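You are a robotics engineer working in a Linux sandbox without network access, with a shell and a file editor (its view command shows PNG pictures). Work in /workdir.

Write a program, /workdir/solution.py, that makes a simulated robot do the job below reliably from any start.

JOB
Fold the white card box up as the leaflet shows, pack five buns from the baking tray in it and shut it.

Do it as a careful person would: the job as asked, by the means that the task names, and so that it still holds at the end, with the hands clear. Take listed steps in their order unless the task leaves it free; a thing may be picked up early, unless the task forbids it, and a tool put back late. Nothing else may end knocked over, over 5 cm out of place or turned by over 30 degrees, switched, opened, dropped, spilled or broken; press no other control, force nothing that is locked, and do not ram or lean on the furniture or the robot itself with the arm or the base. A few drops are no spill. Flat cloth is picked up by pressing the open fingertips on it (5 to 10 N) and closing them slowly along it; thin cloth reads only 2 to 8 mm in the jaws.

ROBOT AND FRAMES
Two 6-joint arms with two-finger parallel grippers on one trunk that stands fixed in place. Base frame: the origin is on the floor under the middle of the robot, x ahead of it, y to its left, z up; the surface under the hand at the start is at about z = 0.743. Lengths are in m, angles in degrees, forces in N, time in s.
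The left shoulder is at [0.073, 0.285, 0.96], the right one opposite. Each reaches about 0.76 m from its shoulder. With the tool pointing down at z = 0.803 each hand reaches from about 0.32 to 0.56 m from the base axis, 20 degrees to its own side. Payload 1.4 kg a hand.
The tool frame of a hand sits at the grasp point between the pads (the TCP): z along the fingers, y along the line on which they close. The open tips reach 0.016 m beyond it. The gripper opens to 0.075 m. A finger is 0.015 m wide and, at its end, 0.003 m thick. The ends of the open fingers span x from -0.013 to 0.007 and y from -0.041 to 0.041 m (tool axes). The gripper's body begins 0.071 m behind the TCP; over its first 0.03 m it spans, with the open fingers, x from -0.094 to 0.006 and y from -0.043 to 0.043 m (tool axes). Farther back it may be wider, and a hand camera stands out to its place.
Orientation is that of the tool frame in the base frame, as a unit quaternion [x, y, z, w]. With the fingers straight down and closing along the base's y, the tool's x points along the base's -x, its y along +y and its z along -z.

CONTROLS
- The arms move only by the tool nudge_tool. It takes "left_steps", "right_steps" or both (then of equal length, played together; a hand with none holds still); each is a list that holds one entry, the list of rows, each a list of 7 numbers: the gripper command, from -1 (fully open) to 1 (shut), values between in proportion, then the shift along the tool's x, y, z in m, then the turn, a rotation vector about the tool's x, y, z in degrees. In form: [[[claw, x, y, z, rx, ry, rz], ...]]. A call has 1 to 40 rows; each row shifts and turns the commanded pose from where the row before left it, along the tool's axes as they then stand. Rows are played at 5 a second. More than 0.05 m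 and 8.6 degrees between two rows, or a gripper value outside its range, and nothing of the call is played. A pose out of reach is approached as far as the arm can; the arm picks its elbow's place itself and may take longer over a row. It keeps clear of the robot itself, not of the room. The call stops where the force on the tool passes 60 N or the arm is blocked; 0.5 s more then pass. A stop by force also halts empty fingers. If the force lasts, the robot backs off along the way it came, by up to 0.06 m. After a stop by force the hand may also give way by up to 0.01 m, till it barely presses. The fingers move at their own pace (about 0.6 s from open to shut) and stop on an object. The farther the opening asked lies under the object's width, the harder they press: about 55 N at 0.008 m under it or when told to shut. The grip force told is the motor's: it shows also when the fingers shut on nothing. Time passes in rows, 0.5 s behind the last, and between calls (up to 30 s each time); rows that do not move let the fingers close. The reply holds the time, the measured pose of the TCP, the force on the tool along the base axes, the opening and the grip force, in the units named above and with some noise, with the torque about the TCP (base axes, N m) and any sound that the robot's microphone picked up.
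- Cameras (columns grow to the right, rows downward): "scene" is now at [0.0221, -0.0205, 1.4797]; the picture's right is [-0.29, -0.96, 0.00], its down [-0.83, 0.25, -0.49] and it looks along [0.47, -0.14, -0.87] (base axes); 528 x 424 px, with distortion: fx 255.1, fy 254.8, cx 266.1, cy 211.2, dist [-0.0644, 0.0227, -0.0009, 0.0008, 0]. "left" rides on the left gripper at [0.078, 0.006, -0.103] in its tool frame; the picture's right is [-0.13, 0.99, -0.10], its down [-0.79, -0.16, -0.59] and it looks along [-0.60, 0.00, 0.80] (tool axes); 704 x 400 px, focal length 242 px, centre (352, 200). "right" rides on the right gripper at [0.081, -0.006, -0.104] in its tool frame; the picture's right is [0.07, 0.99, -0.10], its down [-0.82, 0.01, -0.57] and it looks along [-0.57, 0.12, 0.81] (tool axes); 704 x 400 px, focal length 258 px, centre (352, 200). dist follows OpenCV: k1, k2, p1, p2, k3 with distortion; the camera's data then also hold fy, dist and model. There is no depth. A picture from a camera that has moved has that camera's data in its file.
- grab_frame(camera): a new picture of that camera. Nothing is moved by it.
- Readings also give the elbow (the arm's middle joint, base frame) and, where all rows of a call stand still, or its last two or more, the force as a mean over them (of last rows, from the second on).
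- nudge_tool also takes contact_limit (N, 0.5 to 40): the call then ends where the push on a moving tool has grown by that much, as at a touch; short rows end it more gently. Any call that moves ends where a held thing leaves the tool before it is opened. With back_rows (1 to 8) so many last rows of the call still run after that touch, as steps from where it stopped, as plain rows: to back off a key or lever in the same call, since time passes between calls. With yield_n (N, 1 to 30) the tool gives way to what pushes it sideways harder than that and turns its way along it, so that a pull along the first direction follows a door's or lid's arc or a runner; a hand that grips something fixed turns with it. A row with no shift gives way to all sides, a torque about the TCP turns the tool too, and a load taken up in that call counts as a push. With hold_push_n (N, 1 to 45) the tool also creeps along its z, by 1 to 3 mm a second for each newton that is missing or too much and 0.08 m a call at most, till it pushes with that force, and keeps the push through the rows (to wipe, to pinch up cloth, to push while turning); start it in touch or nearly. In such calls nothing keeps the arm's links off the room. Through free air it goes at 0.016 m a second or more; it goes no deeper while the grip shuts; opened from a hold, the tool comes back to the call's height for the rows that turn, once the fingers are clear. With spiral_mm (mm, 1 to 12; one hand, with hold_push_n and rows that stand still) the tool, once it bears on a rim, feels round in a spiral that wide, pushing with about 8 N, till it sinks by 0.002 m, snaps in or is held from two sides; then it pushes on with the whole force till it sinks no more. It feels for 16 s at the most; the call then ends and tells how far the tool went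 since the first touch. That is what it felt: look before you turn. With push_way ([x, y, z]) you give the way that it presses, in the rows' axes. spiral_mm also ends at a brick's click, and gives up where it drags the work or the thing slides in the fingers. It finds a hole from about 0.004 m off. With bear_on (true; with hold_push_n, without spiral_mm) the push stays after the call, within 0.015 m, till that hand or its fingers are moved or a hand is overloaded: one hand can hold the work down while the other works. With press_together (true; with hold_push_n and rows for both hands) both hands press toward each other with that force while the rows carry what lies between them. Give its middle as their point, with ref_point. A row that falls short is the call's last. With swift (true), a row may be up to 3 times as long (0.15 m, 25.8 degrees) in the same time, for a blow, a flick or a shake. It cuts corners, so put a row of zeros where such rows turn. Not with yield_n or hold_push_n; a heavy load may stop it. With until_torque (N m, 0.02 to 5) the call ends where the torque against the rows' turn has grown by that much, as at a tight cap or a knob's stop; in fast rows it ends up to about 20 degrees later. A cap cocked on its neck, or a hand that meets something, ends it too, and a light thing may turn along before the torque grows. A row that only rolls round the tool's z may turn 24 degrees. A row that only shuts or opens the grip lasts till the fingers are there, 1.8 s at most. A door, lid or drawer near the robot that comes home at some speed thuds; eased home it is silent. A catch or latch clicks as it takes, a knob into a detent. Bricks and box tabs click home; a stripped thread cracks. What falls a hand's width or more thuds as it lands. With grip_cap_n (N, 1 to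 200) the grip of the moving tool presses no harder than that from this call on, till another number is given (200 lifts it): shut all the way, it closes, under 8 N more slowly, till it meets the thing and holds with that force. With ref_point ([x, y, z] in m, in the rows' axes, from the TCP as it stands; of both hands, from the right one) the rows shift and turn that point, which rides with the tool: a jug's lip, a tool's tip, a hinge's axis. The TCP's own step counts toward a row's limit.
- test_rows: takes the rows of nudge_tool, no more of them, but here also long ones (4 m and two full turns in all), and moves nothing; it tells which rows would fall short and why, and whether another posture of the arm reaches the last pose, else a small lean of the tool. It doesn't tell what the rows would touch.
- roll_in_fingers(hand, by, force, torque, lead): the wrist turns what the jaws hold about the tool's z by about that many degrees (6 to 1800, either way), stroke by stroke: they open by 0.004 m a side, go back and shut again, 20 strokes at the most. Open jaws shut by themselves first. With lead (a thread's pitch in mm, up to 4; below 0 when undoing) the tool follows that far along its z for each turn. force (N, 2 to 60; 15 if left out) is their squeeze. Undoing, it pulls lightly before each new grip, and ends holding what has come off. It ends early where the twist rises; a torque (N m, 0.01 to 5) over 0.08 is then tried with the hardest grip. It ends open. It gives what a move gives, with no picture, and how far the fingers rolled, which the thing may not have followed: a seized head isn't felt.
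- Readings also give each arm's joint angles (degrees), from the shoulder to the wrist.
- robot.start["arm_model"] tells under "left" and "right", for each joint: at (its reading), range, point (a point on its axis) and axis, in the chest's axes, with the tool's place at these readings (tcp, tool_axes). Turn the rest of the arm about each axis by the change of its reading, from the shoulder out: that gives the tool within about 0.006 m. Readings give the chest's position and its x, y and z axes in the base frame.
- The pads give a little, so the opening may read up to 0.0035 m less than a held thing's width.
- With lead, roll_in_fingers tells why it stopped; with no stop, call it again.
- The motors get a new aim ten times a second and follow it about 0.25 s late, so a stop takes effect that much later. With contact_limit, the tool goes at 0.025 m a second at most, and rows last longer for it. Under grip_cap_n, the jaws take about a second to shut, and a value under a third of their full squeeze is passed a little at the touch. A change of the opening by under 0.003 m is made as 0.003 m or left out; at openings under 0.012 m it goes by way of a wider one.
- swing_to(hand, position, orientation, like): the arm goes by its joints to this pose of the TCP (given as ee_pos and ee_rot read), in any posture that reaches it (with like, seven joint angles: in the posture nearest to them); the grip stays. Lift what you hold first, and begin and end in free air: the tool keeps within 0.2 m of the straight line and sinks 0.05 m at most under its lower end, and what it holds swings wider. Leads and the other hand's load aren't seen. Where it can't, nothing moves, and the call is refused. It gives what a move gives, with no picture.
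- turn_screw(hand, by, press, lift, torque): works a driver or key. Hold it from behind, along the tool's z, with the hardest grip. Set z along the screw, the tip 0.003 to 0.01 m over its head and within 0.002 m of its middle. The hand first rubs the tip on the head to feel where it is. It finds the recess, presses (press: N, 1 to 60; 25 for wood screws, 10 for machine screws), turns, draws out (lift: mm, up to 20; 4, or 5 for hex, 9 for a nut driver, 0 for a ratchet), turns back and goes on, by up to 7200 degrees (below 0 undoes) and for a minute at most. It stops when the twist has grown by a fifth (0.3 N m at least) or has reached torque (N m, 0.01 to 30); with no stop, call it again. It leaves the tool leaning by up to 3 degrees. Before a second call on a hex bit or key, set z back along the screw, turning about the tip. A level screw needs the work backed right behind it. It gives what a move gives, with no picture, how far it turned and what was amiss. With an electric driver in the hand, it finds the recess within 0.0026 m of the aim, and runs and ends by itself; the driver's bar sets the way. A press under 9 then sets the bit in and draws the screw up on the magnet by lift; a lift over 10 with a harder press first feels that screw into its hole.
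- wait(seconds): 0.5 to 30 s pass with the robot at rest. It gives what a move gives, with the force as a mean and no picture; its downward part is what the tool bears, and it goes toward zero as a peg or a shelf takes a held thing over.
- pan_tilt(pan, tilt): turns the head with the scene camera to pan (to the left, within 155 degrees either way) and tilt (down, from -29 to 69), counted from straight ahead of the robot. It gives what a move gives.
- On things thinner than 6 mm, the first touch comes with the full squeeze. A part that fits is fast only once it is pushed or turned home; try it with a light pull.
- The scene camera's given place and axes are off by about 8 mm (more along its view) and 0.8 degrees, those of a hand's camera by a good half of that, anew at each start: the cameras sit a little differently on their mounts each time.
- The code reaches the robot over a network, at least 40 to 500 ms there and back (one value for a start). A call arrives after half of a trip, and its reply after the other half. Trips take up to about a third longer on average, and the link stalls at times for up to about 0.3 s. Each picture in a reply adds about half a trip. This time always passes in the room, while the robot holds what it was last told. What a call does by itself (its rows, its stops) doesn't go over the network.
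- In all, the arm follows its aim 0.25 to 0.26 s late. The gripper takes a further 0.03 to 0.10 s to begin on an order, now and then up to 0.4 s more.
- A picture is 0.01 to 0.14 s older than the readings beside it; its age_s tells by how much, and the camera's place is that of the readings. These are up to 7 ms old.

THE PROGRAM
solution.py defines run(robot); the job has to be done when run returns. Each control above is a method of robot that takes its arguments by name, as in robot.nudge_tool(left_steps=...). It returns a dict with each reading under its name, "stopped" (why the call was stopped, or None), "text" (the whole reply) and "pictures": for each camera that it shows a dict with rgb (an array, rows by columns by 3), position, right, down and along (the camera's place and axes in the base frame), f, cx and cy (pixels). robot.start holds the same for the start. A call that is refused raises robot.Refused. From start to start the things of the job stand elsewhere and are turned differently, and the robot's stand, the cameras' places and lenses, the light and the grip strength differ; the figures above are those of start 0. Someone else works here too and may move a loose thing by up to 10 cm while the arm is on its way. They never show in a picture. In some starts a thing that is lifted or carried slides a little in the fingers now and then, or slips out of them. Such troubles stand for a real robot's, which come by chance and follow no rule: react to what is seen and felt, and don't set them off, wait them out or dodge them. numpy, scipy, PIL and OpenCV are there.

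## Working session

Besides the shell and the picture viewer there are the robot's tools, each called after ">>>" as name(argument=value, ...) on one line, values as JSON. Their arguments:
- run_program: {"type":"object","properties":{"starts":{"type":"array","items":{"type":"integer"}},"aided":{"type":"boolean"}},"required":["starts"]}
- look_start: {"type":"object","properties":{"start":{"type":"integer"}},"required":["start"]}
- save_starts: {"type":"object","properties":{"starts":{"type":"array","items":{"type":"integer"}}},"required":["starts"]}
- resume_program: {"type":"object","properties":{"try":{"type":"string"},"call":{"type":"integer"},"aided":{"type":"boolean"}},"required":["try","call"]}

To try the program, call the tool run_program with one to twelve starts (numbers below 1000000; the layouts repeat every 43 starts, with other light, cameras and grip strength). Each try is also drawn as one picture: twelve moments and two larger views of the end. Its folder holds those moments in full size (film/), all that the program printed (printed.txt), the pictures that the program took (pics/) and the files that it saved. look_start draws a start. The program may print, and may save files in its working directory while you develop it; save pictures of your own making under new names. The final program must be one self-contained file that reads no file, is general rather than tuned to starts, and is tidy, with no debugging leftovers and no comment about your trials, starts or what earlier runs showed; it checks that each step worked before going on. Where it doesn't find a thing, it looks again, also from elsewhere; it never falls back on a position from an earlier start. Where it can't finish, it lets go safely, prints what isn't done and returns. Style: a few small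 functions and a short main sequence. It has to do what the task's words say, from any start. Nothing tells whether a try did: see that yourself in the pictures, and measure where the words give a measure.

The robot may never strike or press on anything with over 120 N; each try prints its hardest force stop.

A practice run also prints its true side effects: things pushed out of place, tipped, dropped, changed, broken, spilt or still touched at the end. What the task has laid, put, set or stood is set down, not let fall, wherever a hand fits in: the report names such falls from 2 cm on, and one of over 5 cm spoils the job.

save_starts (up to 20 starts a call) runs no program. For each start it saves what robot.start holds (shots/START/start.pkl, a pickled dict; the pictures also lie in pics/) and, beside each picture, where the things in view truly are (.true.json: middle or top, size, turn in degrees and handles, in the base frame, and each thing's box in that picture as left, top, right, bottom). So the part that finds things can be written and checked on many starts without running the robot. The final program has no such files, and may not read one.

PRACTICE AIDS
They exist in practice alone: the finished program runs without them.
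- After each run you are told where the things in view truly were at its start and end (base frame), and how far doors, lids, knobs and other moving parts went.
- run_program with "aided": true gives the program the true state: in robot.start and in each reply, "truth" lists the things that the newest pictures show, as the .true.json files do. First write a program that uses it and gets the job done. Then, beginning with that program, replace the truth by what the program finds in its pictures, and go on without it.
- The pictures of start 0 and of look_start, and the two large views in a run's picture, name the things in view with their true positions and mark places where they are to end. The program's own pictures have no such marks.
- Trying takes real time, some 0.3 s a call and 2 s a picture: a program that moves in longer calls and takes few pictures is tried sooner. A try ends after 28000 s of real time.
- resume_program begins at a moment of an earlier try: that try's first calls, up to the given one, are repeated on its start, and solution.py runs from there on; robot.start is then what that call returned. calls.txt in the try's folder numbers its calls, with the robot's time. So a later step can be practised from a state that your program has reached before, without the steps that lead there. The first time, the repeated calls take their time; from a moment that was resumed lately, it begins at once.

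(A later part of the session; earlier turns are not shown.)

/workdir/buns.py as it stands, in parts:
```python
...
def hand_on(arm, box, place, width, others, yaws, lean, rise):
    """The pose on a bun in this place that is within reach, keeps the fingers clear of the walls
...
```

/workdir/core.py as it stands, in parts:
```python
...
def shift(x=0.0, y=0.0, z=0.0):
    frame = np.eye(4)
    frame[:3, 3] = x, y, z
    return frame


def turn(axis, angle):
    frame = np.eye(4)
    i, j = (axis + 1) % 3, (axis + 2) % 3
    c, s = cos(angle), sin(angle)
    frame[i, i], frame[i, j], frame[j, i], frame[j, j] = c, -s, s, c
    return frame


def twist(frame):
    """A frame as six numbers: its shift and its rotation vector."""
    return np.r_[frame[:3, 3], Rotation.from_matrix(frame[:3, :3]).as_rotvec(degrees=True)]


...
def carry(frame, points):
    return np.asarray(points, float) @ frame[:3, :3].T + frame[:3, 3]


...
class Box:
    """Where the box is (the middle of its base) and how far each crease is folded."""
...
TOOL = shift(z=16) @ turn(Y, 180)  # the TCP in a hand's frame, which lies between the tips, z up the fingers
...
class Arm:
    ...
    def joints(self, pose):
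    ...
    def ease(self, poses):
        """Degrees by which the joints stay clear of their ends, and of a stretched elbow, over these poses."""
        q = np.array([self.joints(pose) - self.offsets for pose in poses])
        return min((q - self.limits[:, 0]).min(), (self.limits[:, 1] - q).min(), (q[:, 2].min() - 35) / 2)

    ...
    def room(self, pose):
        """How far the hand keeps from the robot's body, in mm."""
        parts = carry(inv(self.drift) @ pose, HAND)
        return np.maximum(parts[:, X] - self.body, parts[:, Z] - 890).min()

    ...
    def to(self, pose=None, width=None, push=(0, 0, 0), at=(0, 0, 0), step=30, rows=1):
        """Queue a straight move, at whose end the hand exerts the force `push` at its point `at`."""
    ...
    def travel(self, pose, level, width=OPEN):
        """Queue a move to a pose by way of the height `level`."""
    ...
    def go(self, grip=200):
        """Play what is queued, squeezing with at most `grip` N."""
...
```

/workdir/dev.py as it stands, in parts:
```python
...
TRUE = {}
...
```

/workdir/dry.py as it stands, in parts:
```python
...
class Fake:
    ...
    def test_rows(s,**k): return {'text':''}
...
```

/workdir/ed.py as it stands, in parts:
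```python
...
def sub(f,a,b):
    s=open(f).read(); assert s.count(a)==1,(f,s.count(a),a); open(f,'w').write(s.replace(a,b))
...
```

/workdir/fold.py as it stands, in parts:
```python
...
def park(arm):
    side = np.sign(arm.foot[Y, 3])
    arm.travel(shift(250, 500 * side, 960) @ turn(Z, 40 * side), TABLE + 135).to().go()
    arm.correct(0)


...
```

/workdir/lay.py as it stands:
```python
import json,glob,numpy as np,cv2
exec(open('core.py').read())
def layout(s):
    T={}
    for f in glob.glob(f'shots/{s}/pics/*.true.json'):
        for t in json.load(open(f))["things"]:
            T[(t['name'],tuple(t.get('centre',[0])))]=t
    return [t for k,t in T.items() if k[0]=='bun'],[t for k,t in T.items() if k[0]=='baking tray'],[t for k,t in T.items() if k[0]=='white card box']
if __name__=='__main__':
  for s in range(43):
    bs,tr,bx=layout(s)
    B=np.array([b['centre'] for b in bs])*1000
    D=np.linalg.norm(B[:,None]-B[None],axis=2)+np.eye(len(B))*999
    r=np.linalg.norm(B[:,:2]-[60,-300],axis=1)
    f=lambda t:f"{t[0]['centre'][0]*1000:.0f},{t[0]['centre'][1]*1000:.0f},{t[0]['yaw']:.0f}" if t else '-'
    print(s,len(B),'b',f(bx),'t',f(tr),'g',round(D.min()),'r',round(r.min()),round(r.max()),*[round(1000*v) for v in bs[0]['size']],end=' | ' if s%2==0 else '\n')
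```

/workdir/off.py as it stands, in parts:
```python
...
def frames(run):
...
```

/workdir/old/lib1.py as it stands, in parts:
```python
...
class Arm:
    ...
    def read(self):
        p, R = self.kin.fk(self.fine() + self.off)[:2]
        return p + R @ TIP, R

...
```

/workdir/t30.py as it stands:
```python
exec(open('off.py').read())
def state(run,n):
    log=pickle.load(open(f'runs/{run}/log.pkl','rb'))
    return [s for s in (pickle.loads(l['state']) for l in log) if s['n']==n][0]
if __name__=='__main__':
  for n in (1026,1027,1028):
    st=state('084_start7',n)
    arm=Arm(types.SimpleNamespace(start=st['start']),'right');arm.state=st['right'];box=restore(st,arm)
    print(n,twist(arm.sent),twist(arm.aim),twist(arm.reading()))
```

```bash
cd /workdir && cat buns.py job.py dev.py mk.py
```

```text
# ---------------------------------------------------------------- the buns

SEATS = [(37, 55), (-37, 55), (0, 5), (37, -45), (-37, -45)]
GENTLE = 3.5  # N
PINK, CRUST = (1, -1.7, 0.7), (0.3, 0.3, -0.6)  # weights of red, green and blue


def beyond_walls(box, points):
    return abs(carry(inv(box.pose), points)[..., :2]).max(-1) - 91


def ring(image, radius):
    """For each pixel, the values on a circle round it, sorted."""
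    return np.sort([np.roll(image, (round(radius * cos(a)), round(radius * sin(a))), (0, 1)) for a in range(0, 360, 18)], axis=0)


def find_buns(view, box, colour=PINK):
    """The middles of round patches of a bun's size that have more of a colour than what is around them; the clearest first."""
    image, places = from_above(view, box.level(15), 2)
    tint = cv2.GaussianBlur(np.log(np.float32(image) + 20) @ np.float32(colour), (0, 0), 1)
    inside, around = ring(tint, 8.5), ring(tint, 16.5)
    scores = cv2.GaussianBlur(inside[2] - np.where(beyond_walls(box, places) < -18, around[4], around[13]), (0, 0), 2)
    scores *= (norm(places - view.camera()[:3, 3], axis=2) < (330 if view.arm else 1100)) & (places[..., Y] < box.pose[Y, 3] + 170)
    peaks = np.argwhere((scores == cv2.dilate(scores, np.ones((29, 29)))) & (scores > 0.07) & (inside[10] > 0.15))
    return [places[i, j] for i, j in sorted(peaks, key=lambda peak: -scores[tuple(peak)])][:len(SEATS)]


def all_buns(arm, box, table):
    """The buns that the head sees. If it misses any, the hand looks too; last come those that lie on their face."""
    head = table.view()
    locate(head, box, ["back wall"])
    buns = find_buns(head, box)
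    if len(buns) < len(SEATS):
        spots = [arm.over(shift(430, y, box.level(130)) @ turn(Z, 30), 0) for y in (-300, -120, box.pose[Y, 3] - 60)]
        for found in [find_buns(view, box) for view in views_from(arm, spots)] + [find_buns(head, box, CRUST)]:
            buns += [bun for bun in found if all(norm(bun - other) > 40 for other in buns)]
        park(arm)
    return buns[:len(SEATS)]


def hand_on(arm, box, place, width, others, yaws, lean, rise):
    """The pose on a bun in this place that is within reach, keeps the fingers clear of the walls
    and the other buns, and leans about as much as asked."""
    parts = [(x, side * (width / 2 + 3 + 0.36 * z), z) for side in (-1, 1) for z in (0, 20, 50) for x in (-9, 8 + 0.8 * z)]

    def pose(way):
        return shift(*place[:2], box.level(2)) @ turn(Z, way[0]) @ turn(Y, -way[1])

    def worth(way):
        fingers = carry(pose(way), parts)
        gaps = [6, (np.sign(beyond_walls(box, place)) * beyond_walls(box, fingers)).min(), *(norm(fingers - bun, axis=1).min() - 27 for bun in others)]
        reach = min(3, arm.ease([pose(way), shift(z=rise) @ pose(way)]), arm.room(pose(way)) / 8)
        return min(gaps) + 4 * reach - abs(way[1] - lean) / 6 - abs(arm.joints(pose(way))[5]) / 60

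    return pose(max(itertools.product(yaws, range(0, 45, 4)), key=worth))


def free_side(view, hold):
    """Toward which finger (-1 to 1) the floor beside a bun is bare."""
    colours = pick(view.soft, np.array([view.pixels(carry(hold, [(0, side * y, 5) for y in range(36, 52, 3)])) for side in (1, -1)]))
    bare = (colours.min(2) / colours.max(2)).mean(1)
    return np.clip(8 * (bare[0] - bare[1]), -1, 1)


def take_bun(arm, box, bun, lean):
    """Ease the bun that is nearest to this place off the tray's rim, and close the fingers gently on its base."""
    others, level = [], 140
    for _ in range(4):
        hold = hand_on(arm, box, bun, 74, others, range(-180, 180, 10), lean, 76)
        arm.travel(arm.over(hold, box.level(68)), box.level(level)).to().go()
        buns = sorted(find_buns(glance(arm), box), key=lambda other: norm(other - bun))
        if not buns:
            raise Failed("a bun is not where it was")
        settled = norm(buns[0] - bun) < 6 and (others or not buns[1:])
        bun, others, level = buns[0], buns[1:], 68
        if settled:
            break
    hold = shift(*(bun - hold[:3, 3])[:2]) @ hold
    side = free_side(arm.view, hold)
    for aside, height in (0, 45), (0, 15), (16, 13), (10, 13), (10, 0):
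        arm.to(shift(z=height) @ hold @ shift(0, aside * side), 64, step=7, rows=3)
    arm.to(rows=2).to(width=0, rows=12).go(GENTLE)
    return arm.aim


def move_bun(arm, box, bun, seat, seated):
    """Set a bun down on its seat, or back in its place if the way there is barred."""
    inside = beyond_walls(box, bun) < 0
    hold, rise = take_bun(arm, box, bun, 4 if inside else 20), 38 if inside else 70
    lean, heading = math.degrees(math.asin(hold[Z, X])), twist(box.pose)[5]
    down = hand_on(arm, box, carry(box.pose, [*seat, 15]), 62, seated, (heading + 90, heading - 90), lean, rise)
    down = inv(box.pose) @ shift(z=1 + 22 * abs(down[Z, X] - hold[Z, X])) @ down
    if 35 < arm.opening() < 62:
        with suppress(Failed):
            arm.to(shift(z=12) @ hold, step=4).to(shift(z=rise) @ hold, step=12)
            approach(arm, box, shift(z=rise) @ box.pose @ down, rise, 0, GENTLE)
            hold = box.pose @ down
        arm.travel(shift(z=rise) @ hold, box.level(rise), 0).go(GENTLE)
        if arm.opening() < 20:
            return
        arm.to(hold, step=7).to(rows=2).go(GENTLE)
    arm.to(width=max(55, arm.opening() + 10), rows=4).to(hold @ shift(z=30), step=8).go(GENTLE)


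# ---------------------------------------------------------------- the job

BENCH = 405, 275  # where the left hand reaches all the walls and ears


def fetch_the_blank(left, right, box, table):
    for draws_left in (3, 2, 1, 0):
        view = table.view()
        if find_blank(view, box) < 0.3:
            raise Failed("the flat box is not to be seen")
        table.chart(view, box)
        goal = table.station(box, *BENCH, twist(box.pose)[5], 0, 82)
        if box.is_at(goal, 25) or not draws_left:
            return
        draw(left, box, goal)
        park(left)


def calibrate_the_left_arm(left, right, box, table):
    seen = box.pose
    spots = [shift(0, 70, 110) @ turn(Z, -90), shift(40, 20, 120) @ turn(Y, -20) @ turn(Z, 70), shift(-70, 120, 130) @ turn(Y, 15)]
    if calibrate(left, box, spots, 3) < 0.68:
        raise Failed("the views do not agree")
    move = shift(*(left.reading() - left.pose())[:3, 3])
    left.rebase(move)
    box.pose = move @ box.pose
    table.drift = box.pose @ inv(seen) @ table.drift


def raise_the_sides(left, right, box, table):
    sides = [("left side", 30, 82), ("right side", -30, 64)]
    crease(left, box, *sides[int(box.pose[X, 3] < 395)][:2], 157, 60)
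    for name, along, footing in sides:
        slide(left, box, table.station(box, *BENCH, -1, 3, footing))
        crease(left, box, name, along, 157, 83)


def calibrate_the_right_arm(left, right, box, table):
    known = box.pose
    left.travel(box.pose @ shift(0, 150, 130) @ turn(Z, -90), 0).go()
    spots = [shift(0, -170, 70) @ turn(Z, 80) @ turn(Y, -15), shift(-60, -130, 120) @ turn(X, 15) @ turn(Z, 20),
             shift(30, -160, 120) @ turn(X, 20) @ turn(Z, 140)]
    if calibrate(right, box, spots, 0) < 0.48:
        raise Failed("the views do not agree")
    right.rebase(known @ inv(box.pose))
    box.pose = known


def fold_the_ears(left, right, box, table):
    slide(left, box, table.station(box, *BENCH, -1, 3, 64))
    for x, lean, names in (70, 3, ("left front ear", "left back ear")), (-35, 12, ("right back ear", "right front ear")):
        pin(right, box, [shift(x, -187, 1.5) @ turn(Y, -lean - more) @ turn(X, 36 + more / 2) for more in (0, 4, 8, 12, 16)], 20)
        look(left, box)
        for name in names:
            fold_ear(left, box, name, 145 if "front" in name else 152)
    park(right.to())


def crease_the_front(left, right, box, table):
    slide(left, box, table.station(box, *BENCH, -1, 3, 64))
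    crease(left, box, "inner wall", 0, 165, 78)
    crease(left, box, "front wall", 0, 90, 24)


def lock_the_front(left, right, box, table):
    if not right.clicked:
        slide(left, box, table.station(box, 390, 195, -20, 6, 76, 610))
        pin(left, box, [shift(0, 10, 1.5) @ turn(X, -28) @ way for way in leans(0, 10, -10)], 30)
        roll_front(right, box)
        park(right)
        look(left.to(), box)
    if not right.clicked:
        raise Failed("the tabs did not click home")


def fold_the_wings_and_the_flap(left, right, box, table):
    slide(left, box, table.station(box, 405, 140, 2, 3, 25))
    crease(left, box, "lid flap", 0, 96, 42)
    crease(left, box, "right lid wing", -100, 165, 89)
    slide(left, box, table.station(box, 430, 140, 0, 6, 70))
    crease(left, box, "left lid wing", 100, 165, 89)


def raise_the_back_wall(left, right, box, table):
    slide(left, box, table.station(box, 390, 130, -8, 3, 97, 590))
    left.travel(box.pose @ shift(0, 300, 100), box.level(100)).go()
    pin(right, box, [shift(0, -20, 1.5) @ turn(X, 30) @ way for way in leans(0, -10, -20)], 22)
    look(left, box)
    raise_back(left, box)
    right.to().go(30)
    park(right)
    park(left)
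    if table.angle(box, "back wall") < 20:
        raise Failed("the back wall sank back")


def pack_the_buns(left, right, box, table):
    """The right hand brings the buns in, the nearest first; the left one passes the first two on to the back."""
    for _ in range(16):
        buns, seated = all_buns(right, box, table), []
        for seat in SEATS:
            place = carry(box.pose, [*seat, 15])
            buns.sort(key=lambda bun: norm(bun - (place if beyond_walls(box, bun) < 0 else right.foot[:3, 3])))
            if not buns:
                raise Failed("a bun is not to be seen")
            if norm(buns[0] - place) > 13:
                break
            seated.append(buns.pop(0))
        else:
            return
        arm = left if carry(inv(box.pose), buns[0])[Y] > -90 else right
        move_bun(arm, box, buns[0], seat if arm is left else SEATS[max(2, len(seated))], seated)
        park(arm)
    raise Failed("the buns do not stay in their places")


def shut_the_lid(left, right, box, table):
    lookout = shift(0, -110, 100) @ turn(Z, 80) @ turn(Y, -15)
    approach(right, box, box.pose @ lookout, 100)
    shut(left, right, box)
    pressed = table.view()
    park(left.to(behind_lid(box, 150), step=5).to(behind_lid(box, 95)).to(behind_lid(box, 50)))
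    if stays_down(box, pressed, table.view()) < 0.6:
        box.angles.update({"back wall": 52, "lid": 55, "lid flap": 60})
        raise Failed("the lid sprang open")
    box.angles.update(dict.fromkeys(carried_by("back wall"), 90))
    box.loose = {"left lid wing": 0, "right lid wing": 0}
    look(right.travel(box.pose @ lookout, box.level(100)), box)
    park(right)
    if min(box.angles["left lid wing"], box.angles["right lid wing"]) < 50:
        raise Failed("a wing of the lid is outside")


STEPS = [fetch_the_blank, calibrate_the_left_arm, raise_the_sides, calibrate_the_right_arm, fold_the_ears, crease_the_front,
         lock_the_front, fold_the_wings_and_the_flap, raise_the_back_wall, pack_the_buns, shut_the_lid]


def let_go(left, right):
    for arm in right, left:
        arm.forget()
        with suppress(Failed):
            arm.to(width=min(OPEN, arm.opening() + 20), rows=5).go()
            arm.to(arm.over(arm.aim, arm.aim[Z, 3] + 50), step=10).go()
    for arm in right, left, right:
        with suppress(Failed):
            park(arm)


def attempt(step, left, right, box, table):
    """Do a step. If it fails, let go, see anew how the box lies, and try again."""
    for count in range(4):
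        try:
            if count and step is not fetch_the_blank:
                match([table.view()], box, 40)
            if count and STEPS.index(step) in range(2, 9):
                left.travel(shift(*box.pose[:2, 3], box.level(120)) @ shift(-40, 40), box.level(190)).go()
                look(left, box)
            step(left, right, box, table)
            return True
        except (Failed, table.robot.Refused) as trouble:
            print(f"Trying to {step.__name__.replace('_', ' ')}: {trouble}.")
            let_go(left, right)
    return False


def run(robot):
    left, right = Arm(robot, "left"), Arm(robot, "right")
    left.other, right.other = right, left
    box, table = Box(np.eye(4)), Table(robot)
    park(left)
    park(right)
    for done, step in enumerate(STEPS):
        if not attempt(step, left, right, box, table):
            print("Not done:", ", ".join(step.__name__.replace("_", " ") for step in STEPS[done:]))
            return


import pickle, base64, traceback, sys, zlib
np.set_printoptions(precision=1, suppress=True, linewidth=170)
RESUME, RESUMES = None, []
G = {}
SHORT = {"left side": "Ls", "right side": "Rs", "left front ear": "LF", "right front ear": "RF", "left back ear": "LB", "right back ear": "RB", "front wall": "fw", "wall top": "wt", "inner wall": "iw", "back wall": "bw", "lid": "lid", "left lid wing": "Lw", "right lid wing": "Rw", "lid flap": "fl"}
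LONG = {v: k for k, v in SHORT.items()}
TRUE = {}


def note(*a):
    with open("notes.txt", "a") as f:
        print(*a, file=f)


def take_truth(r):
    for t in r.get("truth", []):
        if t["name"].startswith("white card box"):
            TRUE[t["name"][15:]] = t
    TRUE["buns"] = [np.multiply(1000, t["centre"]) for t in r.get("truth", []) if t["name"] == "bun"]
    TRUE["now"] = {t["name"][15:] for t in r.get("truth", [])}


def true_box():
    c = np.array(TRUE[""]["centre"]) * 1000
    a = TRUE[""]["yaw"]
    piv = {"front wall": -90, "back wall": 90, "left side": 180, "right side": 0}
    ds = [np.angle(complex(*(np.array(TRUE[k]["pivot"]) * 1000 - c)[:2]) * np.exp(-1j * np.radians(a + v))) for k, v in piv.items() if k in TRUE["now"]]
    box = Box(shift(*c) @ turn(Z, a + np.degrees(np.mean(ds + [0]))))
    for k in SHORT:
        if k in TRUE:
            box.angles[k] = TRUE[k]["now"]
    return box


def truth_text():
    if "" not in TRUE:
        return ""
    t = TRUE[""]
    out = f"box {' '.join(str(round(v * 1000)) for v in t['centre'])} {t['yaw']:.0f}" + (f" tilt {t['tilt']}" if t["tilt"] else "")
    return out + "".join(f" {s}{'' if k in TRUE['now'] else '?'}{TRUE[k]['now']:.0f}" for k, s in SHORT.items() if k in TRUE and abs(TRUE[k]["now"]) > 1.5)


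class Spy:
    def __init__(self, robot):
        self.real, self.start, self.Refused, self.log = robot, dict(robot.start), robot.Refused, []
        self.n0, self.told = 0, []
        if RESUME:
            self.start = dict(RESUME["start"], **robot.start)
            TRUE.update(RESUME["true"])
            self.n0 = RESUME["n"]
        self.last = self.start
        take_truth(robot.start)

    def state(self):
        out = {k: {n: v for n, v in o.__dict__.items() if n not in ("robot", "queue", "reply", "view", "other")} for k, o in G.items()}
        return pickle.dumps(dict(out, n=self.n0 + len(self.log), true=TRUE, start={k: v for k, v in dict(self.start, **self.last).items() if k not in ("pictures", "truth")}))

    def __getattr__(self, name):
        def call(**kw):
            r = getattr(self.real, name)(**kw)
            if name == "test_rows":
                if "every row is in reach" not in r["text"]:
                    note("   TEST", r["text"][:260].replace("\n", " "))
                self.log.append(dict(self.last, call=name, pictures={}))
                self.log[-1]["state"] = self.state()
                return r
            take_truth(r) if "truth" in r else 0
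            self.log.append(dict(r, call=name))
            words = [self.n0 + len(self.log), name[:4]]
            if "left_ee_pos" in r:
                self.last = r
            else:
                self.log[-1] = dict(self.last, **self.log[-1])
            for side in ("left", "right"):
                if side + "_steps" in kw and name == "nudge_tool" and side in G:
                    a = G[side]
                    a.reply = r
                    B = G["box"].pose
                    p, g = inv(B) @ a.pose(), inv(B) @ a.aim
                    words[1:] = [f"{r['t']:.0f}s", side[0], np.round(p[:3, 3]).astype(int), "err", np.round(np.r_[(p - g)[:3, 3], twist(p @ inv(g))[3:]]).astype(int), f"w {a.opening():.1f}/{a.width:.0f}"] + ([f"F{np.round(r[side + '_force']).astype(int)} g{r[side + '_grasp_force']:.0f}"] if norm(r[side + "_force"]) > 6 else [])
            extra = [l for l in r.get("text", "").split("\n") if not l.startswith(("t:", "left_", "right_", "chest", "head", "left joints", "right joints"))]
            if name != "grab_frame":
                now = truth_text().split()
                note(*words, "|", *now[1:5] * (now[:5] != self.told[:5]), *[w for w in now[5:] if w not in self.told and "?" not in w], *extra)
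                self.told = [w.replace("?", "") for w in now]
            self.log[-1]["state"] = self.state()
            return r
        return call

    def mark(self, text=""):
        if self.log:
            self.log[-1]["state"] = self.state()
        note("##", text, "call", self.n0 + len(self.log), truth_text())


def run(robot):
    global RESUME
    if RESUMES:
        RESUME = min(RESUMES, key=lambda s: abs(s["start"]["t"] - robot.start["t"]))
    spy = Spy(robot)
    L, R = G["left"], G["right"] = Arm(spy, "left"), Arm(spy, "right")
    G["box"] = Box(np.eye(4))
    L.other, R.other = R, L
    table = Table(spy)
    try:
        if RESUME:
            for k in G:
                G[k].__dict__.update(RESUME[k])
            table.__dict__.update(RESUME["table"])
            for k in ("left", "right"):
                glance(G[k])
        else:
            park(L), park(R)
        main(L, R, G["box"], table)
    except SystemError:
        pass
    except Exception:
        print(traceback.format_exc()[-600:])
    finally:
        spy.grab_frame(camera="scene")
        robot.pan_tilt(pan=150, tilt=-25)
        pickle.dump(spy.log, open("log.pkl", "wb"))
        pickle.dump({k: v for k, v in table.__dict__.items() if k != "robot"}, open("table.pkl", "wb"))


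FIRST, LAST, TROUBLES = 0, 99, []


def main(L, R, box, table):
    for k, step in list(enumerate(STEPS))[FIRST:LAST]:
        ok = attempt(step, L, R, box, table)
        L.robot.mark(f"{k} {step.__name__}")
        if not ok:
            return print("NOT DONE", k)


def let_go(*arms, real=let_go):
    note("!! FAILED", sys.exc_info()[1], [f"{f.name}:{f.lineno}" for f in traceback.extract_tb(sys.exc_info()[2]) if f.name != "g"][1:])
    real(*arms)
    TROUBLES.append(1)
    if len(TROUBLES) > 2 or arms[0].reply["t"] > 3000:
        raise SystemError("enough")


def find_buns(view, box, *a, real=find_buns):
    buns = real(view, box, *a)
    note("    buns", *[np.round(carry(inv(box.pose), b)[:2]).astype(int) for b in buns], "true", *([np.round(carry(inv(true_box().pose), b)).astype(int) for b in TRUE.get("buns", [])] if "" in TRUE else []))
    return buns


def watched(f):
    def g(arm, box, *a, **k):
        r = f(arm, box, *a, **k)
        if "" in TRUE:
            t = true_box()
            e = twist(inv(t.pose) @ box.pose)
            note("   ", f.__name__, f"{r:.2f}", "pose err", e[[0, 1, 2, 5]], *[f"{SHORT[n]} {box.angles[n]:.0f}/{t.angles[n]:.0f}" for n in SHORT if abs(box.angles[n] - t.angles[n]) > 2.5], "off", arm.offsets - (arm.usual if f.__name__ != "calibrate" else 0))
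        else:
            note("   ", f.__name__, f"{r:.2f}", twist(box.pose)[[0, 1, 2, 5]], *[f"{SHORT[n]}{box.angles[n]:.0f}" for n in SHORT if abs(box.angles[n]) > 2.5])
        arm.robot.log[-1]["state"] = arm.robot.state()
        return r
    return g


look, calibrate, approach = watched(look), watched(calibrate), watched(approach)


def stays_down(*a, real=stays_down):
    r = real(*a)
    note("    stays_down", round(r, 2))
    return r


def free_side(*a, real=free_side):
    r = real(*a)
    note("    free_side", round(r, 2))
    return r


def _fail(arm, why, real=Arm.fail):
    note("  ?? fail", arm.side, why, [f.name for f in traceback.extract_stack()][-5:-1])
    real(arm, why)


Arm.fail = _fail
# mk.py [extra.py] [first:last] [RUN CALL]
import sys,pickle,base64,zlib
A=sys.argv[1:]
extra=[a for a in A if a.endswith('.py')];span=[a for a in A if ':' in a];rest=[a for a in A if a not in extra+span]
src=''.join(open(f).read() for f in ['core.py','see.py','fold.py','buns.py','job.py']+(['dev.py']+extra if A!=['final'] else []))
if span: src+='\nFIRST,LAST=%s,%s\n'%tuple(span[0].split(':'))
sts=[]
for r,c in zip(rest[::2],rest[1::2]):
    log=pickle.load(open(f'runs/{r}/log.pkl','rb'))
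    st=[s for s in (pickle.loads(l['state']) for l in log) if s['n']==int(c)][0]
    st['table']=pickle.load(open(f'runs/{r}/table.pkl','rb'));sts.append(st)
if sts: src+='\nRESUMES=pickle.loads(zlib.decompress(base64.b64decode(%r)))\n'%base64.b64encode(zlib.compress(pickle.dumps(sts)))
open('solution.py','w').write(src)
compile(src,'s','exec')
```

```bash
cd /workdir && cat off.py ov.py ed.py nt.sh pic.py; ls runs | tail -15
```

```text
import pickle,sys,time,types
exec(''.join(open(f+'.py').read() for f in 'core see fold buns job dev'.split()))
def frames(run):
    log=pickle.load(open(f'runs/{run}/log.pkl','rb'))
    for l in log:
        if l['call']=='grab_frame':
            st=pickle.loads(l['state'])
            TRUE.clear();TRUE.update(st['true'])
            cam=list(l['pictures'])[0]
            arm=None
            if cam!='scene':
                arm=Arm(types.SimpleNamespace(start=st['start']),cam)
                arm.state=st[cam]
            yield st,cam,arm,l['pictures'][cam]
def overlay(view,box,scale=2):
    im=cv2.resize(view.rgb[...,::-1],None,fx=scale,fy=scale,interpolation=cv2.INTER_CUBIC)
    view.card=view.cardness(box)
    px,ac,sight,like=view.profiles(box,np.linspace(-2,2,9))
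    for p,a,s,l in zip(px,ac,sight,like.max(1)):
        if s: cv2.circle(im,tuple(np.int32(np.round(((p+.5)*scale-.5)*16))),20,(0,200,0) if l>.08 else (0,0,255),-1,cv2.LINE_AA,4)
    return im
def restore(st,arm):
    box=Box(np.eye(4));box.__dict__.update(st['box']);box.angles=dict(box.angles)
    if arm: arm.__dict__.update(arm.state)
    return box
def tile(ims,cols=2):
    h,w=max(i.shape[0] for i in ims),max(i.shape[1] for i in ims)
    ims=[np.pad(i,((0,h-i.shape[0]),(0,w-i.shape[1]),(0,0))) for i in ims];ims+=[ims[0]*0]*(-len(ims)%cols)
    cv2.imwrite('v/a.png',np.vstack([np.hstack(ims[i:i+cols]) for i in range(0,len(ims),cols)]))
exec(open('off.py').read())
ims=[]
for a in sys.argv[1:]:
    if '_' in a: F={f[0]['n']:f for f in frames(a)};continue
    st,cam,arm,p=F[int(a)];box=restore(st,arm)
    v=View(p,arm)
    if not arm and box.pose[2,3]==0: box=find_blank(v)[0]
    ims.append(overlay(v,box,1) if arm else overlay(v,box,2)[250:650,150:854])
tile(ims)
import re
def sub(f,a,b):
    s=open(f).read(); assert s.count(a)==1,(f,s.count(a),a); open(f,'w').write(s.replace(a,b))
def put(f,name,text):
    """replace the def (top level or method) called name"""
    s=open(f).read()
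    m=re.search(r'^( *)def '+name+r'\(.*\n(?:\1 +.*\n|\n(?=\n*\1 +\S))*',s,re.M); assert m,name
    open(f,'w').write(s[:m.start()]+text.lstrip('\n')+s[m.end():])
# nt.sh RUN a b [width]
awk -v a=$2 -v b=$3 '$1 ~ /^[0-9]+$/ {n=$1} n>=a && n<=b' runs/$1/notes.txt | grep -v 'w 7[45]\.[0-9]/75 |$' | sed 's/  */ /g; s/\[ /[/g; s/wt 89[^ ]* iw [^ ]*//; s/ off \[.*//; s/stops so far: [0-9]*//; s/; the commanded.*//' | cut -c1-${4:-190}
exec(open('off.py').read())
r=sys.argv[1];ns=[int(a) for a in sys.argv[2:]]
log=pickle.load(open(f'runs/{r}/log.pkl','rb'))
N={pickle.loads(l['state'])['n']:l for l in log}
ims=[]
for n in ns:
    cam,p=list(N[n]['pictures'].items())[0]
    im=np.ascontiguousarray(np.asarray(p['rgb'])[...,::-1])
    if cam=='scene': im=np.ascontiguousarray(cv2.resize(im,None,fx=2,fy=2,interpolation=cv2.INTER_CUBIC)[230:630,180:884])
    cv2.putText(im,str(n),(4,16),0,.5,(0,0,255));ims.append(im)
tile(ims)
089_start35
090_start35
091_start18
092_start0
092_start10
092_start12
092_start14
092_start2
092_start20
092_start27
092_start28
092_start35
092_start37
092_start8
092_start9
```

```bash
cd /workdir && grep -E '!!|\?\? fail' runs/092*/notes.txt | cut -c1-220 | head -70
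```

```text
runs/092_start10/notes.txt:!! FAILED the tabs did not click home ['lock_the_front:1090']
runs/092_start14/notes.txt:  ?? fail left has no room for its work ['raise_the_sides', 'crease', 'lever', 'go']
runs/092_start14/notes.txt:!! FAILED the tabs did not click home ['lock_the_front:1090']
runs/092_start14/notes.txt:  ?? fail right has no room for its work ['pack_the_buns', 'move_bun', 'take_bun', 'go']
runs/092_start14/notes.txt:!! FAILED the right arm has no room for its work ['pack_the_buns:1129', 'move_bun:1002', 'take_bun:995', 'go:280', '_fail:1376', 'fail:163']
runs/092_start14/notes.txt:  ?? fail right has no room for its work ['attempt', 'let_go', 'let_go', 'go']
runs/092_start14/notes.txt:  ?? fail right has no room for its work ['pack_the_buns', 'move_bun', 'take_bun', 'go']
runs/092_start14/notes.txt:!! FAILED the right arm has no room for its work ['pack_the_buns:1129', 'move_bun:1002', 'take_bun:995', 'go:280', '_fail:1376', 'fail:163']
runs/092_start2/notes.txt:  ?? fail left was stopped on its way ['fold_the_wings_and_the_flap', 'crease', 'lever', 'go']
runs/092_start2/notes.txt:!! FAILED the box is not to be seen ['fold_the_wings_and_the_flap:1098', 'crease:769', 'look:589']
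runs/092_start20/notes.txt:  ?? fail left was stopped on its way ['fold_the_wings_and_the_flap', 'crease', 'lever', 'go']
runs/092_start20/notes.txt:!! FAILED the box is not to be seen ['fold_the_wings_and_the_flap:1098', 'crease:769', 'look:589']
runs/092_start20/notes.txt:!! FAILED a wing of the lid is outside ['shut_the_lid:1148']
runs/092_start20/notes.txt:!! FAILED a wing of the lid is outside ['shut_the_lid:1148']
runs/092_start27/notes.txt:  ?? fail right has no room for its work ['attempt', 'lock_the_front', 'roll_front', 'go']
runs/092_start27/notes.txt:!! FAILED the right arm has no room for its work ['lock_the_front:1086', 'roll_front:853', 'go:280', '_fail:1376', 'fail:163']
runs/092_start27/notes.txt:  ?? fail left was stopped on its way ['fold_the_wings_and_the_flap', 'crease', 'lever', 'go']
runs/092_start27/notes.txt:!! FAILED the box is not to be seen ['fold_the_wings_and_the_flap:1098', 'crease:769', 'look:589']
runs/092_start27/notes.txt:!! FAILED a bun is not to be seen ['pack_the_buns:1122']
runs/092_start28/notes.txt:  ?? fail left skidded ['attempt', 'fold_the_wings_and_the_flap', 'crease', 'lever']
runs/092_start28/notes.txt:!! FAILED the box is not to be seen ['fold_the_wings_and_the_flap:1098', 'crease:769', 'look:589']
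runs/092_start28/notes.txt:!! FAILED the box is not to be seen ['look:589']
runs/092_start28/notes.txt:!! FAILED the box is not to be seen ['look:589']
runs/092_start35/notes.txt:!! FAILED the tabs did not click home ['lock_the_front:1090']
runs/092_start35/notes.txt:  ?? fail left was stopped on its way ['fold_the_wings_and_the_flap', 'crease', 'lever', 'go']
runs/092_start35/notes.txt:!! FAILED the box is not to be seen ['fold_the_wings_and_the_flap:1098', 'crease:769', 'look:589']
runs/092_start37/notes.txt:  ?? fail left has no room for its work ['raise_the_sides', 'crease', 'lever', 'go']
runs/092_start37/notes.txt:  ?? fail left has no room for its work ['g', 'look', 'views_from', 'go']
runs/092_start37/notes.txt:  ?? fail left has no room for its work ['g', 'look', 'views_from', 'go']
runs/092_start37/notes.txt:  ?? fail left has no room for its work ['g', 'look', 'views_from', 'go']
runs/092_start37/notes.txt:!! FAILED the box is not to be seen ['fold_the_wings_and_the_flap:1098', 'crease:769', 'look:589']
runs/092_start37/notes.txt:  ?? fail left has no room for its work ['attempt', 'let_go', 'let_go', 'go']
runs/092_start37/notes.txt:  ?? fail left has no room for its work ['let_go', 'let_go', 'park', 'go']
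runs/092_start37/notes.txt:  ?? fail left has no room for its work ['run', 'main', 'attempt', 'go']
runs/092_start37/notes.txt:!! FAILED the left arm has no room for its work ['go:280', '_fail:1376', 'fail:163']
runs/092_start37/notes.txt:  ?? fail left has no room for its work ['attempt', 'let_go', 'let_go', 'go']
runs/092_start37/notes.txt:  ?? fail left has no room for its work ['let_go', 'let_go', 'park', 'go']
runs/092_start37/notes.txt:  ?? fail left has no room for its work ['run', 'main', 'attempt', 'go']
runs/092_start37/notes.txt:!! FAILED the left arm has no room for its work ['go:280', '_fail:1376', 'fail:163']
runs/092_start37/notes.txt:  ?? fail left has no room for its work ['attempt', 'let_go', 'let_go', 'go']
runs/092_start37/notes.txt:  ?? fail left has no room for its work ['let_go', 'let_go', 'park', 'go']
runs/092_start9/notes.txt:!! FAILED the tabs did not click home ['lock_the_front:1090']
runs/092_start9/notes.txt:  ?? fail left has no room for its work ['g', 'look', 'views_from', 'go']
runs/092_start9/notes.txt:  ?? fail left has no room for its work ['g', 'look', 'views_from', 'go']
runs/092_start9/notes.txt:  ?? fail left has no room for its work ['g', 'look', 'views_from', 'go']
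runs/092_start9/notes.txt:!! FAILED the box is not to be seen ['fold_the_wings_and_the_flap:1098', 'crease:769', 'look:589']
runs/092_start9/notes.txt:  ?? fail left has no room for its work ['attempt', 'let_go', 'let_go', 'go']
runs/092_start9/notes.txt:  ?? fail left has no room for its work ['let_go', 'let_go', 'park', 'go']
runs/092_start9/notes.txt:  ?? fail left has no room for its work ['run', 'main', 'attempt', 'go']
runs/092_start9/notes.txt:!! FAILED the left arm has no room for its work ['go:280', '_fail:1376', 'fail:163']
runs/092_start9/notes.txt:  ?? fail left has no room for its work ['attempt', 'let_go', 'let_go', 'go']
runs/092_start9/notes.txt:  ?? fail left has no room for its work ['let_go', 'let_go', 'park', 'go']
```

```bash
cd /workdir && python3 - <<'E'
from ed import *
sub('off.py',"                arm.state=st[cam]\n","                arm.state=st[cam]\n                o='left' if cam=='right' else 'right'\n                arm.other=Arm(types.SimpleNamespace(start=st['start']),o);arm.other.__dict__.update(st[o]);arm.other.other=arm\n")
E
grep -n "9 pack_the_buns" runs/092_start20/notes.txt; awk '/9 pack_the_buns/{f=1} f' runs/092_start20/notes.txt | grep -E 'look|stays|FAILED|approach|##' | cut -c1-260; tail -5 runs/092_start20/notes.txt | cut -c1-200
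```

```text
632:## 9 pack_the_buns call 1163 box 392 194 732 -6 Ls90 Rs89 LF?90 RF?90 LB87 RB88 fw?90 wt?81 iw?98 bw34 Lw90 Rw89 fl35
## 9 pack_the_buns call 1163 box 392 194 732 -6 Ls90 Rs89 LF?90 RF?90 LB87 RB88 fw?90 wt?81 iw?98 bw34 Lw90 Rw89 fl35
    approach 0.71 pose err [-3.4  1.6  3.4 -0.8] wt 89/81 iw 89/98 fl 43/35 off [ 0.  -0.2 -0.2  0.1 -0.  -0. ]
    stays_down 0.98
    look 0.66 pose err [-7.6  1.6  3.4  0.3] RB 88/90 wt 89/81 iw 89/98 lid 90/93 Lw 45/90 Rw 73/89 fl 90/87 off [-0.  -0.1 -0.1 -0.2  0.2  0. ]
!! FAILED a wing of the lid is outside ['shut_the_lid:1148']
    approach 0.59 pose err [-3.1  3.6  3.4  0.2] RB 88/90 wt 89/81 iw 89/98 lid 90/93 Lw 45/90 Rw 73/89 fl 90/87 off [ 0.  -0.3 -0.3 -0.3 -0.1 -0. ]
    stays_down 0.99
    look 0.56 pose err [-2.6 13.4  3.4  0. ] wt 89/81 iw 89/98 lid 90/93 Lw 45/90 fl 90/87 off [-0.  -0.2 -0.2 -0.3  0.6  0. ]
!! FAILED a wing of the lid is outside ['shut_the_lid:1148']
1374 2062s l [-171  283  226] err [0 0 0 0 0 0] w 75.0/75 | stops so far: 1
1376 2064s l [-169  283  277] err [ 1 -1  1  0  0  0] w 75.0/75 F[4 5 3] g0 | stops so far: 1
1378 2066s r [ -73 -713  223] err [-2  0 -2  0  0  0] w 74.7/75 | stops so far: 1
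1380 2068s l [-170  280  224] err [ 1 -2 -1  0  0  0] w 75.0/75 | stops so far: 1
1382 2070s r [ -70 -713  224] err [1 0 0 0 0 0] w 74.7/75 | stops so far: 1
```

```bash
cd /workdir && grep -n -B12 -A8 "fail right has no room for its work \['pack" runs/092_start14/notes.txt | sed 's/  */ /g' | cut -c1-330
```

```text
609-1159 1272s l [ 0 236 241] err [ 0 -1 -1 0 0 0] w 75.0/75 |
610-1161 1273s r [ -7 -27 -1] err [-4 -2 -3 0 1 0] w 0.0/0 |
611-1163 1280s r [ -51 -634 219] err [ 0 1 -2 0 0 0] w 75.0/75 | bw31
612-1165 1283s l [-130 361 222] err [-1 0 1 0 0 0] w 75.0/75 |
613-## 8 raise_the_back_wall call 1166 box 350 130 741 -4 Ls?89 Rs?89 LF?90 RF?90 LB86 RB87 fw?89 wt?86 iw?93 bw31 Lw89 Rw93 fl37
614- buns [ -67 -424] [ 89 -273] [ 1 -270] [ 6 -362] [ 33 -422] true [ -69 -423 15] [ 5 -362 15] [ 0 -269 15] [ 90 -273 15] [ 32 -422 15]
615-1169 1292s r [ -66 -425 70] err [ 1 -1 2 0 0 0] w 75.0/75 |
616- buns [ -70 -437] [ 76 -300] [ 0 -379] [ 26 -437] [ -5 -295] true [ -71 -423 15] [ 4 -362 15] [ -1 -269 15] [ 89 -273 15] [ 30 -422 15]
617-1172 1294s r [ -70 -439 70] err [ 0 -2 2 0 0 0] w 75.0/75 |
618- buns [ -72 -437] [ 0 -381] [ 74 -305] [ -7 -299] [ 25 -439] true [ -69 -423 15] [ 5 -362 15] [ 0 -269 15] [ 90 -273 15] [ 32 -422 15]
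619- free_side -1.0
620- TEST right hand would fall short: row 9 (row 9: the arm would meet the robot's body; short by 0.005 m and 0.0 degrees; another posture of the arm reaches the last pose)
621: ?? fail right has no room for its work ['pack_the_buns', 'move_bun', 'take_bun', 'go']
622-!! FAILED the right arm has no room for its work ['pack_the_buns:1129', 'move_bun:1002', 'take_bun:995', 'go:280', '_fail:1376', 'fail:163']
623-1176 1296s r [ -71 -440 70] err [ 0 -1 0 0 0 0] w 75.0/75 |
624- TEST right hand would fall short: row 6 (row 6: the arm would meet the robot's body; short by 0.009 m and 7.0 degrees; no clear posture reaches the last pose from here; it does with the tool turned by [-6.0, 14.0, -1.0] degrees about the base axes)
625- ?? fail right has no room for its work ['attempt', 'let_go', 'let_go', 'go']
626-1179 1298s l [-133 357 222] err [0 0 0 0 0 0] w 75.0/75 |
627-1181 1299s l [-133 358 272] err [0 0 0 0 0 0] w 75.0/75 |
628-1183 1308s r [ -51 -640 223] err [ 0 -1 2 0 0 0] w 75.0/75 |
629-1185 1309s l [-131 358 219] err [ 1 1 -2 0 0 0] w 75.0/75 |
630-1187 1310s r [ -51 -640 221] err [0 0 1 0 0 0] w 75.0/75 |
631- buns [ -66 -425] [ 90 -274] [ 1 -271] [ 34 -423] [ 7 -363] true [ -69 -423 15] [ 5 -362 15] [ 0 -269 15] [ 90 -273 15] [ 32 -422 15]
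632-1191 1318s r [ -67 -423 68] err [0 2 0 1 0 0] w 75.0/75 |
633- buns [ -70 -435] [ 2 -377] [ -5 -291] [ 76 -303] [ 27 -433] true [ -71 -423 15] [ 4 -362 15] [ -1 -269 15] [ 89 -273 15] [ 30 -422 15]
634-1194 1320s r [ -70 -434 68] err [0 2 0 0 0 0] w 75.0/75 |
635- buns [ -71 -437] [ -2 -381] [ 72 -307] [ -7 -298] [ 25 -439] true [ -69 -423 15] [ 5 -362 15] [ 0 -269 15] [ 90 -273 15] [ 32 -422 15]
636- free_side -1.0
637- TEST right hand would fall short: row 4 (row 4: joint 6 at its end (1 is at the shoulder); short by 0.006 m and 0.0 degrees; another posture of the arm reaches the last pose)
638: ?? fail right has no room for its work ['pack_the_buns', 'move_bun', 'take_bun', 'go']
639-!! FAILED the right arm has no room for its work ['pack_the_buns:1129', 'move_bun:1002', 'take_bun:995', 'go:280', '_fail:1376', 'fail:163']
640-1198 1322s r [ -72 -434 67] err [-2 0 -2 0 0 0] w 75.0/75 |
641-1200 1323s r [ -72 -434 119] err [-2 0 1 0 0 0] w 75.0/75 |
642-1202 1325s l [-131 357 219] err [0 0 0 0 0 0] w 75.0/75 |
643-1204 1327s l [-132 356 270] err [ 0 -1 1 0 0 0] w 75.0/75 |
644-1206 1335s r [ -50 -640 220] err [ 0 0 -1 0 0 0] w 75.0/75 |
645-1208 1336s l [-133 354 220] err [-1 -2 -1 0 0 0] w 75.0/75 |
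646-1210 1337s r [ -51 -641 221] err [0 0 0 0 0 0] w 75.0/75 |
```

```bash
cd /workdir && cat t34.py | head -20; cat > t47.py <<'E'
exec(open('off.py').read())
def arms(run,n):
    log=pickle.load(open(f'runs/{run}/log.pkl','rb'))
    for l in log:
        st=pickle.loads(l['state'])
        if st['n']==n: break
    A={}
    for k in ('left','right'):
        A[k]=Arm(types.SimpleNamespace(start=st['start']),k);A[k].__dict__.update(st[k])
    A['left'].other,A['right'].other=A['right'],A['left']
    box=Box(np.eye(4));box.__dict__.update(st['box'])
    TRUE.clear();TRUE.update(st['true'])
    return A['left'],A['right'],box,l
if __name__=='__main__' and len(sys.argv)==1:
  for n in (1173,1195):
    L,R,box,l=arms('092_start14',n)
    print(R.limits.T,R.body,twist(R.drift))
    print(R.aim, R.joints(R.aim)-R.offsets, R.room(R.aim), l['right_joint angles'])
    bun=carry(box.pose,[-72,-437,15]);others=carry(box.pose,[[0,-381,15],[74,-305,15],[-7,-299,15],[25,-439,15]])
    h=hand_on(R,box,bun,74,others,range(-180,180,10),20,76)
    print(h)
    for a in (-16,0,16):
        p=shift(z=13)@h@shift(0,a);print(a,R.joints(p)-R.offsets,R.room(p),R.ease([p]))
E
python3 t47.py
```

```text
exec(open('t30.py').read().split("if __name__")[0])
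def arms(run,n):
    st=state(run,n);A={}
    for s in ('left','right'):
        A[s]=Arm(types.SimpleNamespace(start=st['start']),s);A[s].state=st[s];box=restore(st,A[s])
    A['left'].other,A['right'].other=A['right'],A['left']
    return A['left'],A['right'],box
if __name__=='__main__':
    L,R,box=arms('084_start28',1342)
    print(twist(R.foot),twist(box.pose),R.limits.T)
    for b in (336,-161),(345,-256):
        bun=carry(box.pose,[*b,15])
        hold=hand_on(R,box,bun,68,[],range(-180,180,10),20,65)
        print(bun,norm(bun[:2]-R.foot[:2,3]),twist(hold),R.joints(hold),R.ease([hold]),R.ease([shift(z=60)@hold]),R.joints(R.over(hold,box.level(110))))
    L,R,box=arms('084_start2',893)
    print(twist(box.pose),box.angles['lid flap'])
[[-148.  -88.    2.  -88.    2. -118.]
 [ 173.  118.  175.   88.  178.  118.]] 170 [11.9 -2.1 -9.9  0.   0.  -0. ]
[[  -0.3   -0.9    0.1  248. ]
 [   0.9   -0.3   -0.3 -296. ]
 [   0.3    0.     0.9  807. ]
 [   0.     0.     0.     1. ]] [  4.4  -6.9 145.8  46.8 107.5 114.1] 18.98580569723191 [-5.1, -7.3, 0.0, 145.8, 47.4, 72.6, -115.2]
[[  -0.5   -0.9    0.1  245.9]
 [   0.8   -0.5   -0.2 -296.2]
 [   0.2    0.     1.   741. ]
 [   0.     0.     0.     1. ]]
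-16 [ -5.5   3.5 152.   26.8 100.3 113.3] 34.11222625626226 4.704726627444359
0 [ -3.3   0.6 155.   27.  100.1 115.5] 20.25581979571126 2.476205465470926
16 [ -0.7  -2.3 158.   27.6  99.8 118.2] 6.399413335160233 -0.15253888174207475
[[-148.  -88.    2.  -88.    2. -118.]
 [ 173.  118.  175.   88.  178.  118.]] 194 [11.9 -2.1 -9.9  0.   0.  -0. ]
[[  -0.3   -0.9    0.1  248. ]
 [   0.9   -0.3   -0.4 -294. ]
 [   0.4    0.     0.9  807. ]
 [   0.     0.     0.     1. ]] [  7.4  -4.3 144.3  48.8 110.5 117.9] -0.15230870125617457 [-7.0, -4.6, 0.0, 144.6, 48.5, 69.3, -117.3]
[[  -0.5   -0.9    0.1  245.4]
 [   0.8   -0.5   -0.2 -295.6]
 [   0.2    0.     1.   741. ]
 [   0.     0.     0.     1. ]]
-16 [ -5.7   3.4 152.1  26.8 100.3 113.1] 9.611747941044428 4.905231689134084
0 [ -3.5   0.5 155.2  27.  100.1 115.3] -4.244658519506572 2.6874814247138374
16 [ -0.9  -2.5 158.1  27.5  99.8 117.9] -18.1010649800576 0.06942135763341639
```

```bash
cd /workdir && python3 - <<'E'
exec(open('off.py').read())
for st,cam,arm,p in frames('092_start20'):
    if st['n']>1160: print(st['n'],cam,end='; ')
E
```

```text
1163 scene; 1166 right; 1247 scene; 1250 scene; 1253 right; 1256 right; 1273 scene; 1276 right; 1357 scene; 1360 scene; 1363 right; 1366 right; 1383 scene; 
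```

```bash
cd /workdir && cat > x7.py <<'E'


def run(robot):
    L, R = Arm(robot, "left"), Arm(robot, "right")
    L.other, R.other = R, L
    park(L)
    out = []
    for y in (-300, -170, -400):
        R.travel(shift(330, y, 880) @ turn(Z, 80), 880).to().go()
        for yaw, lean, tilt in [(yaw, lean, 0) for yaw in (30, 60, 75, 90, 105) for lean in (0, 20)] + [(90, 12, 8), (90, 12, -8)]:
            a = shift(350, y, 745) @ turn(Z, yaw) @ turn(X, tilt) @ turn(Y, -lean)
            poses = [R.sent, a] + [shift(-5 * k) @ a for k in range(1, 36)]
            rows = []
            for p, q in zip(poses, poses[1:]):
                w = twist(inv(p @ TOOL) @ q @ TOOL)
                rows.append([1 - 2 * 64 / 75, *(w[:3] / 1000), *w[3:]])
            text = robot.test_rows(right_steps=[rows])["text"]
            m = re.search(r"\(row (\d+): ([^;]*); short by ([\d.]+)", text)
            if m:
                p = poses[int(m[1])]
                print(y, yaw, lean, tilt, "x", p[0, 3], "room", round(R.room(p)), m[2][:32], m[3], np.round(R.joints(p)))
            else:
                print(y, yaw, lean, tilt, text[:100])
E
cat core.py see.py fold.py buns.py job.py x7.py > solution.py; python3 lay.py | cut -c1-150 | head -50
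```

```text
0 5 b 449,38,-4 t 371,-322,125 g 76 r 204 419 48 50 25 | 1 5 b 439,219,-8 t 429,-183,-9 g 69 r 315 469 48 50 25
2 5 b 338,261,18 t 378,-99,137 g 71 r 264 458 51 53 24 | 3 5 b 416,176,-8 t 468,-168,68 g 75 r 335 513 52 54 25
4 5 b 434,125,23 t 446,-297,-153 g 64 r 332 462 46 48 26 | 5 5 b 449,182,-11 t 482,-221,39 g 76 r 359 497 52 55 26
6 5 b 484,91,15 t 413,-283,-157 g 75 r 289 420 51 54 25 | 7 5 b 414,245,-1 t 461,-153,-12 g 76 r 354 513 52 55 26
8 5 b 441,195,11 t 467,-178,107 g 71 r 338 520 50 53 27 | 9 5 b 345,60,8 t 320,-260,81 g 83 r 176 360 51 54 27
10 5 b 420,288,-35 t 405,-91,0 g 78 r 321 488 53 56 25 | 11 5 b 469,291,7 t - g 63 r 363 552 48 51 27
12 5 b 513,114,1 t 459,-329,-104 g 71 r 293 513 53 56 27 | 13 5 b 370,163,-11 t 420,-190,107 g 76 r 284 476 54 56 28
14 5 b 291,188,-2 t 335,-219,157 g 66 r 189 389 49 52 26 | 15 5 b 338,195,2 t 383,-169,-68 g 67 r 265 447 48 51 24
16 5 b 357,246,-9 t 386,-93,-86 g 68 r 287 493 48 50 25 | 17 5 b 428,292,-8 t - g 76 r 334 471 49 51 25
18 5 b 494,40,-24 t - g 69 r 453 538 53 56 25 | 19 5 b 448,194,-9 t 441,-152,-60 g 70 r 311 507 47 50 26
20 5 b 273,279,8 t 427,-92,-9 g 67 r 343 524 49 51 25 | 21 5 b 466,193,-29 t 430,-175,-124 g 71 r 311 494 51 54 26
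22 5 b 502,280,21 t 458,-120,-115 g 64 r 353 508 47 50 28 | 23 5 b 410,100,1 t 438,-225,-89 g 78 r 288 469 46 48 27
24 5 b 464,272,21 t 443,-153,93 g 70 r 307 515 48 50 27 | 25 5 b 469,213,12 t - g 71 r 363 531 48 50 27
26 5 b 402,148,-10 t - g 72 r 367 535 49 52 26 | 27 5 b 477,-10,2 t 525,-350,4 g 78 r 409 530 47 50 28
28 5 b 538,150,36 t - g 68 r 441 641 53 56 24 | 29 5 b 449,125,10 t 438,-223,-174 g 71 r 334 425 48 51 25
30 5 b 473,163,-16 t - g 73 r 371 527 53 55 25 | 31 5 b 452,213,9 t 460,-134,74 g 66 r 349 521 52 54 25
32 5 b 443,144,1 t 399,-237,105 g 65 r 275 425 46 49 28 | 33 5 b 280,274,4 t 394,-105,-90 g 65 r 300 472 49 52 25
34 5 b 360,313,30 t 439,-156,110 g 64 r 337 493 49 52 26 | 35 5 b 476,144,-10 t 551,-214,-57 g 74 r 409 602 48 50 25
36 5 b 425,320,9 t - g 76 r 362 566 50 53 27 | 37 5 b 503,263,18 t 598,-149,42 g 73 r 507 641 48 50 25
38 5 b 452,233,16 t 382,-166,165 g 82 r 278 432 52 55 27 | 39 5 b 382,194,2 t - g 74 r 286 463 53 56 28
40 5 b 422,95,20 t 533,-212,94 g 79 r 378 556 53 56 27 | 41 5 b 299,170,0 t 375,-180,91 g 78 r 243 435 47 50 26
42 5 b 447,217,-6 t 458,-102,-94 g 65 r 368 531 51 53 28 | 
```

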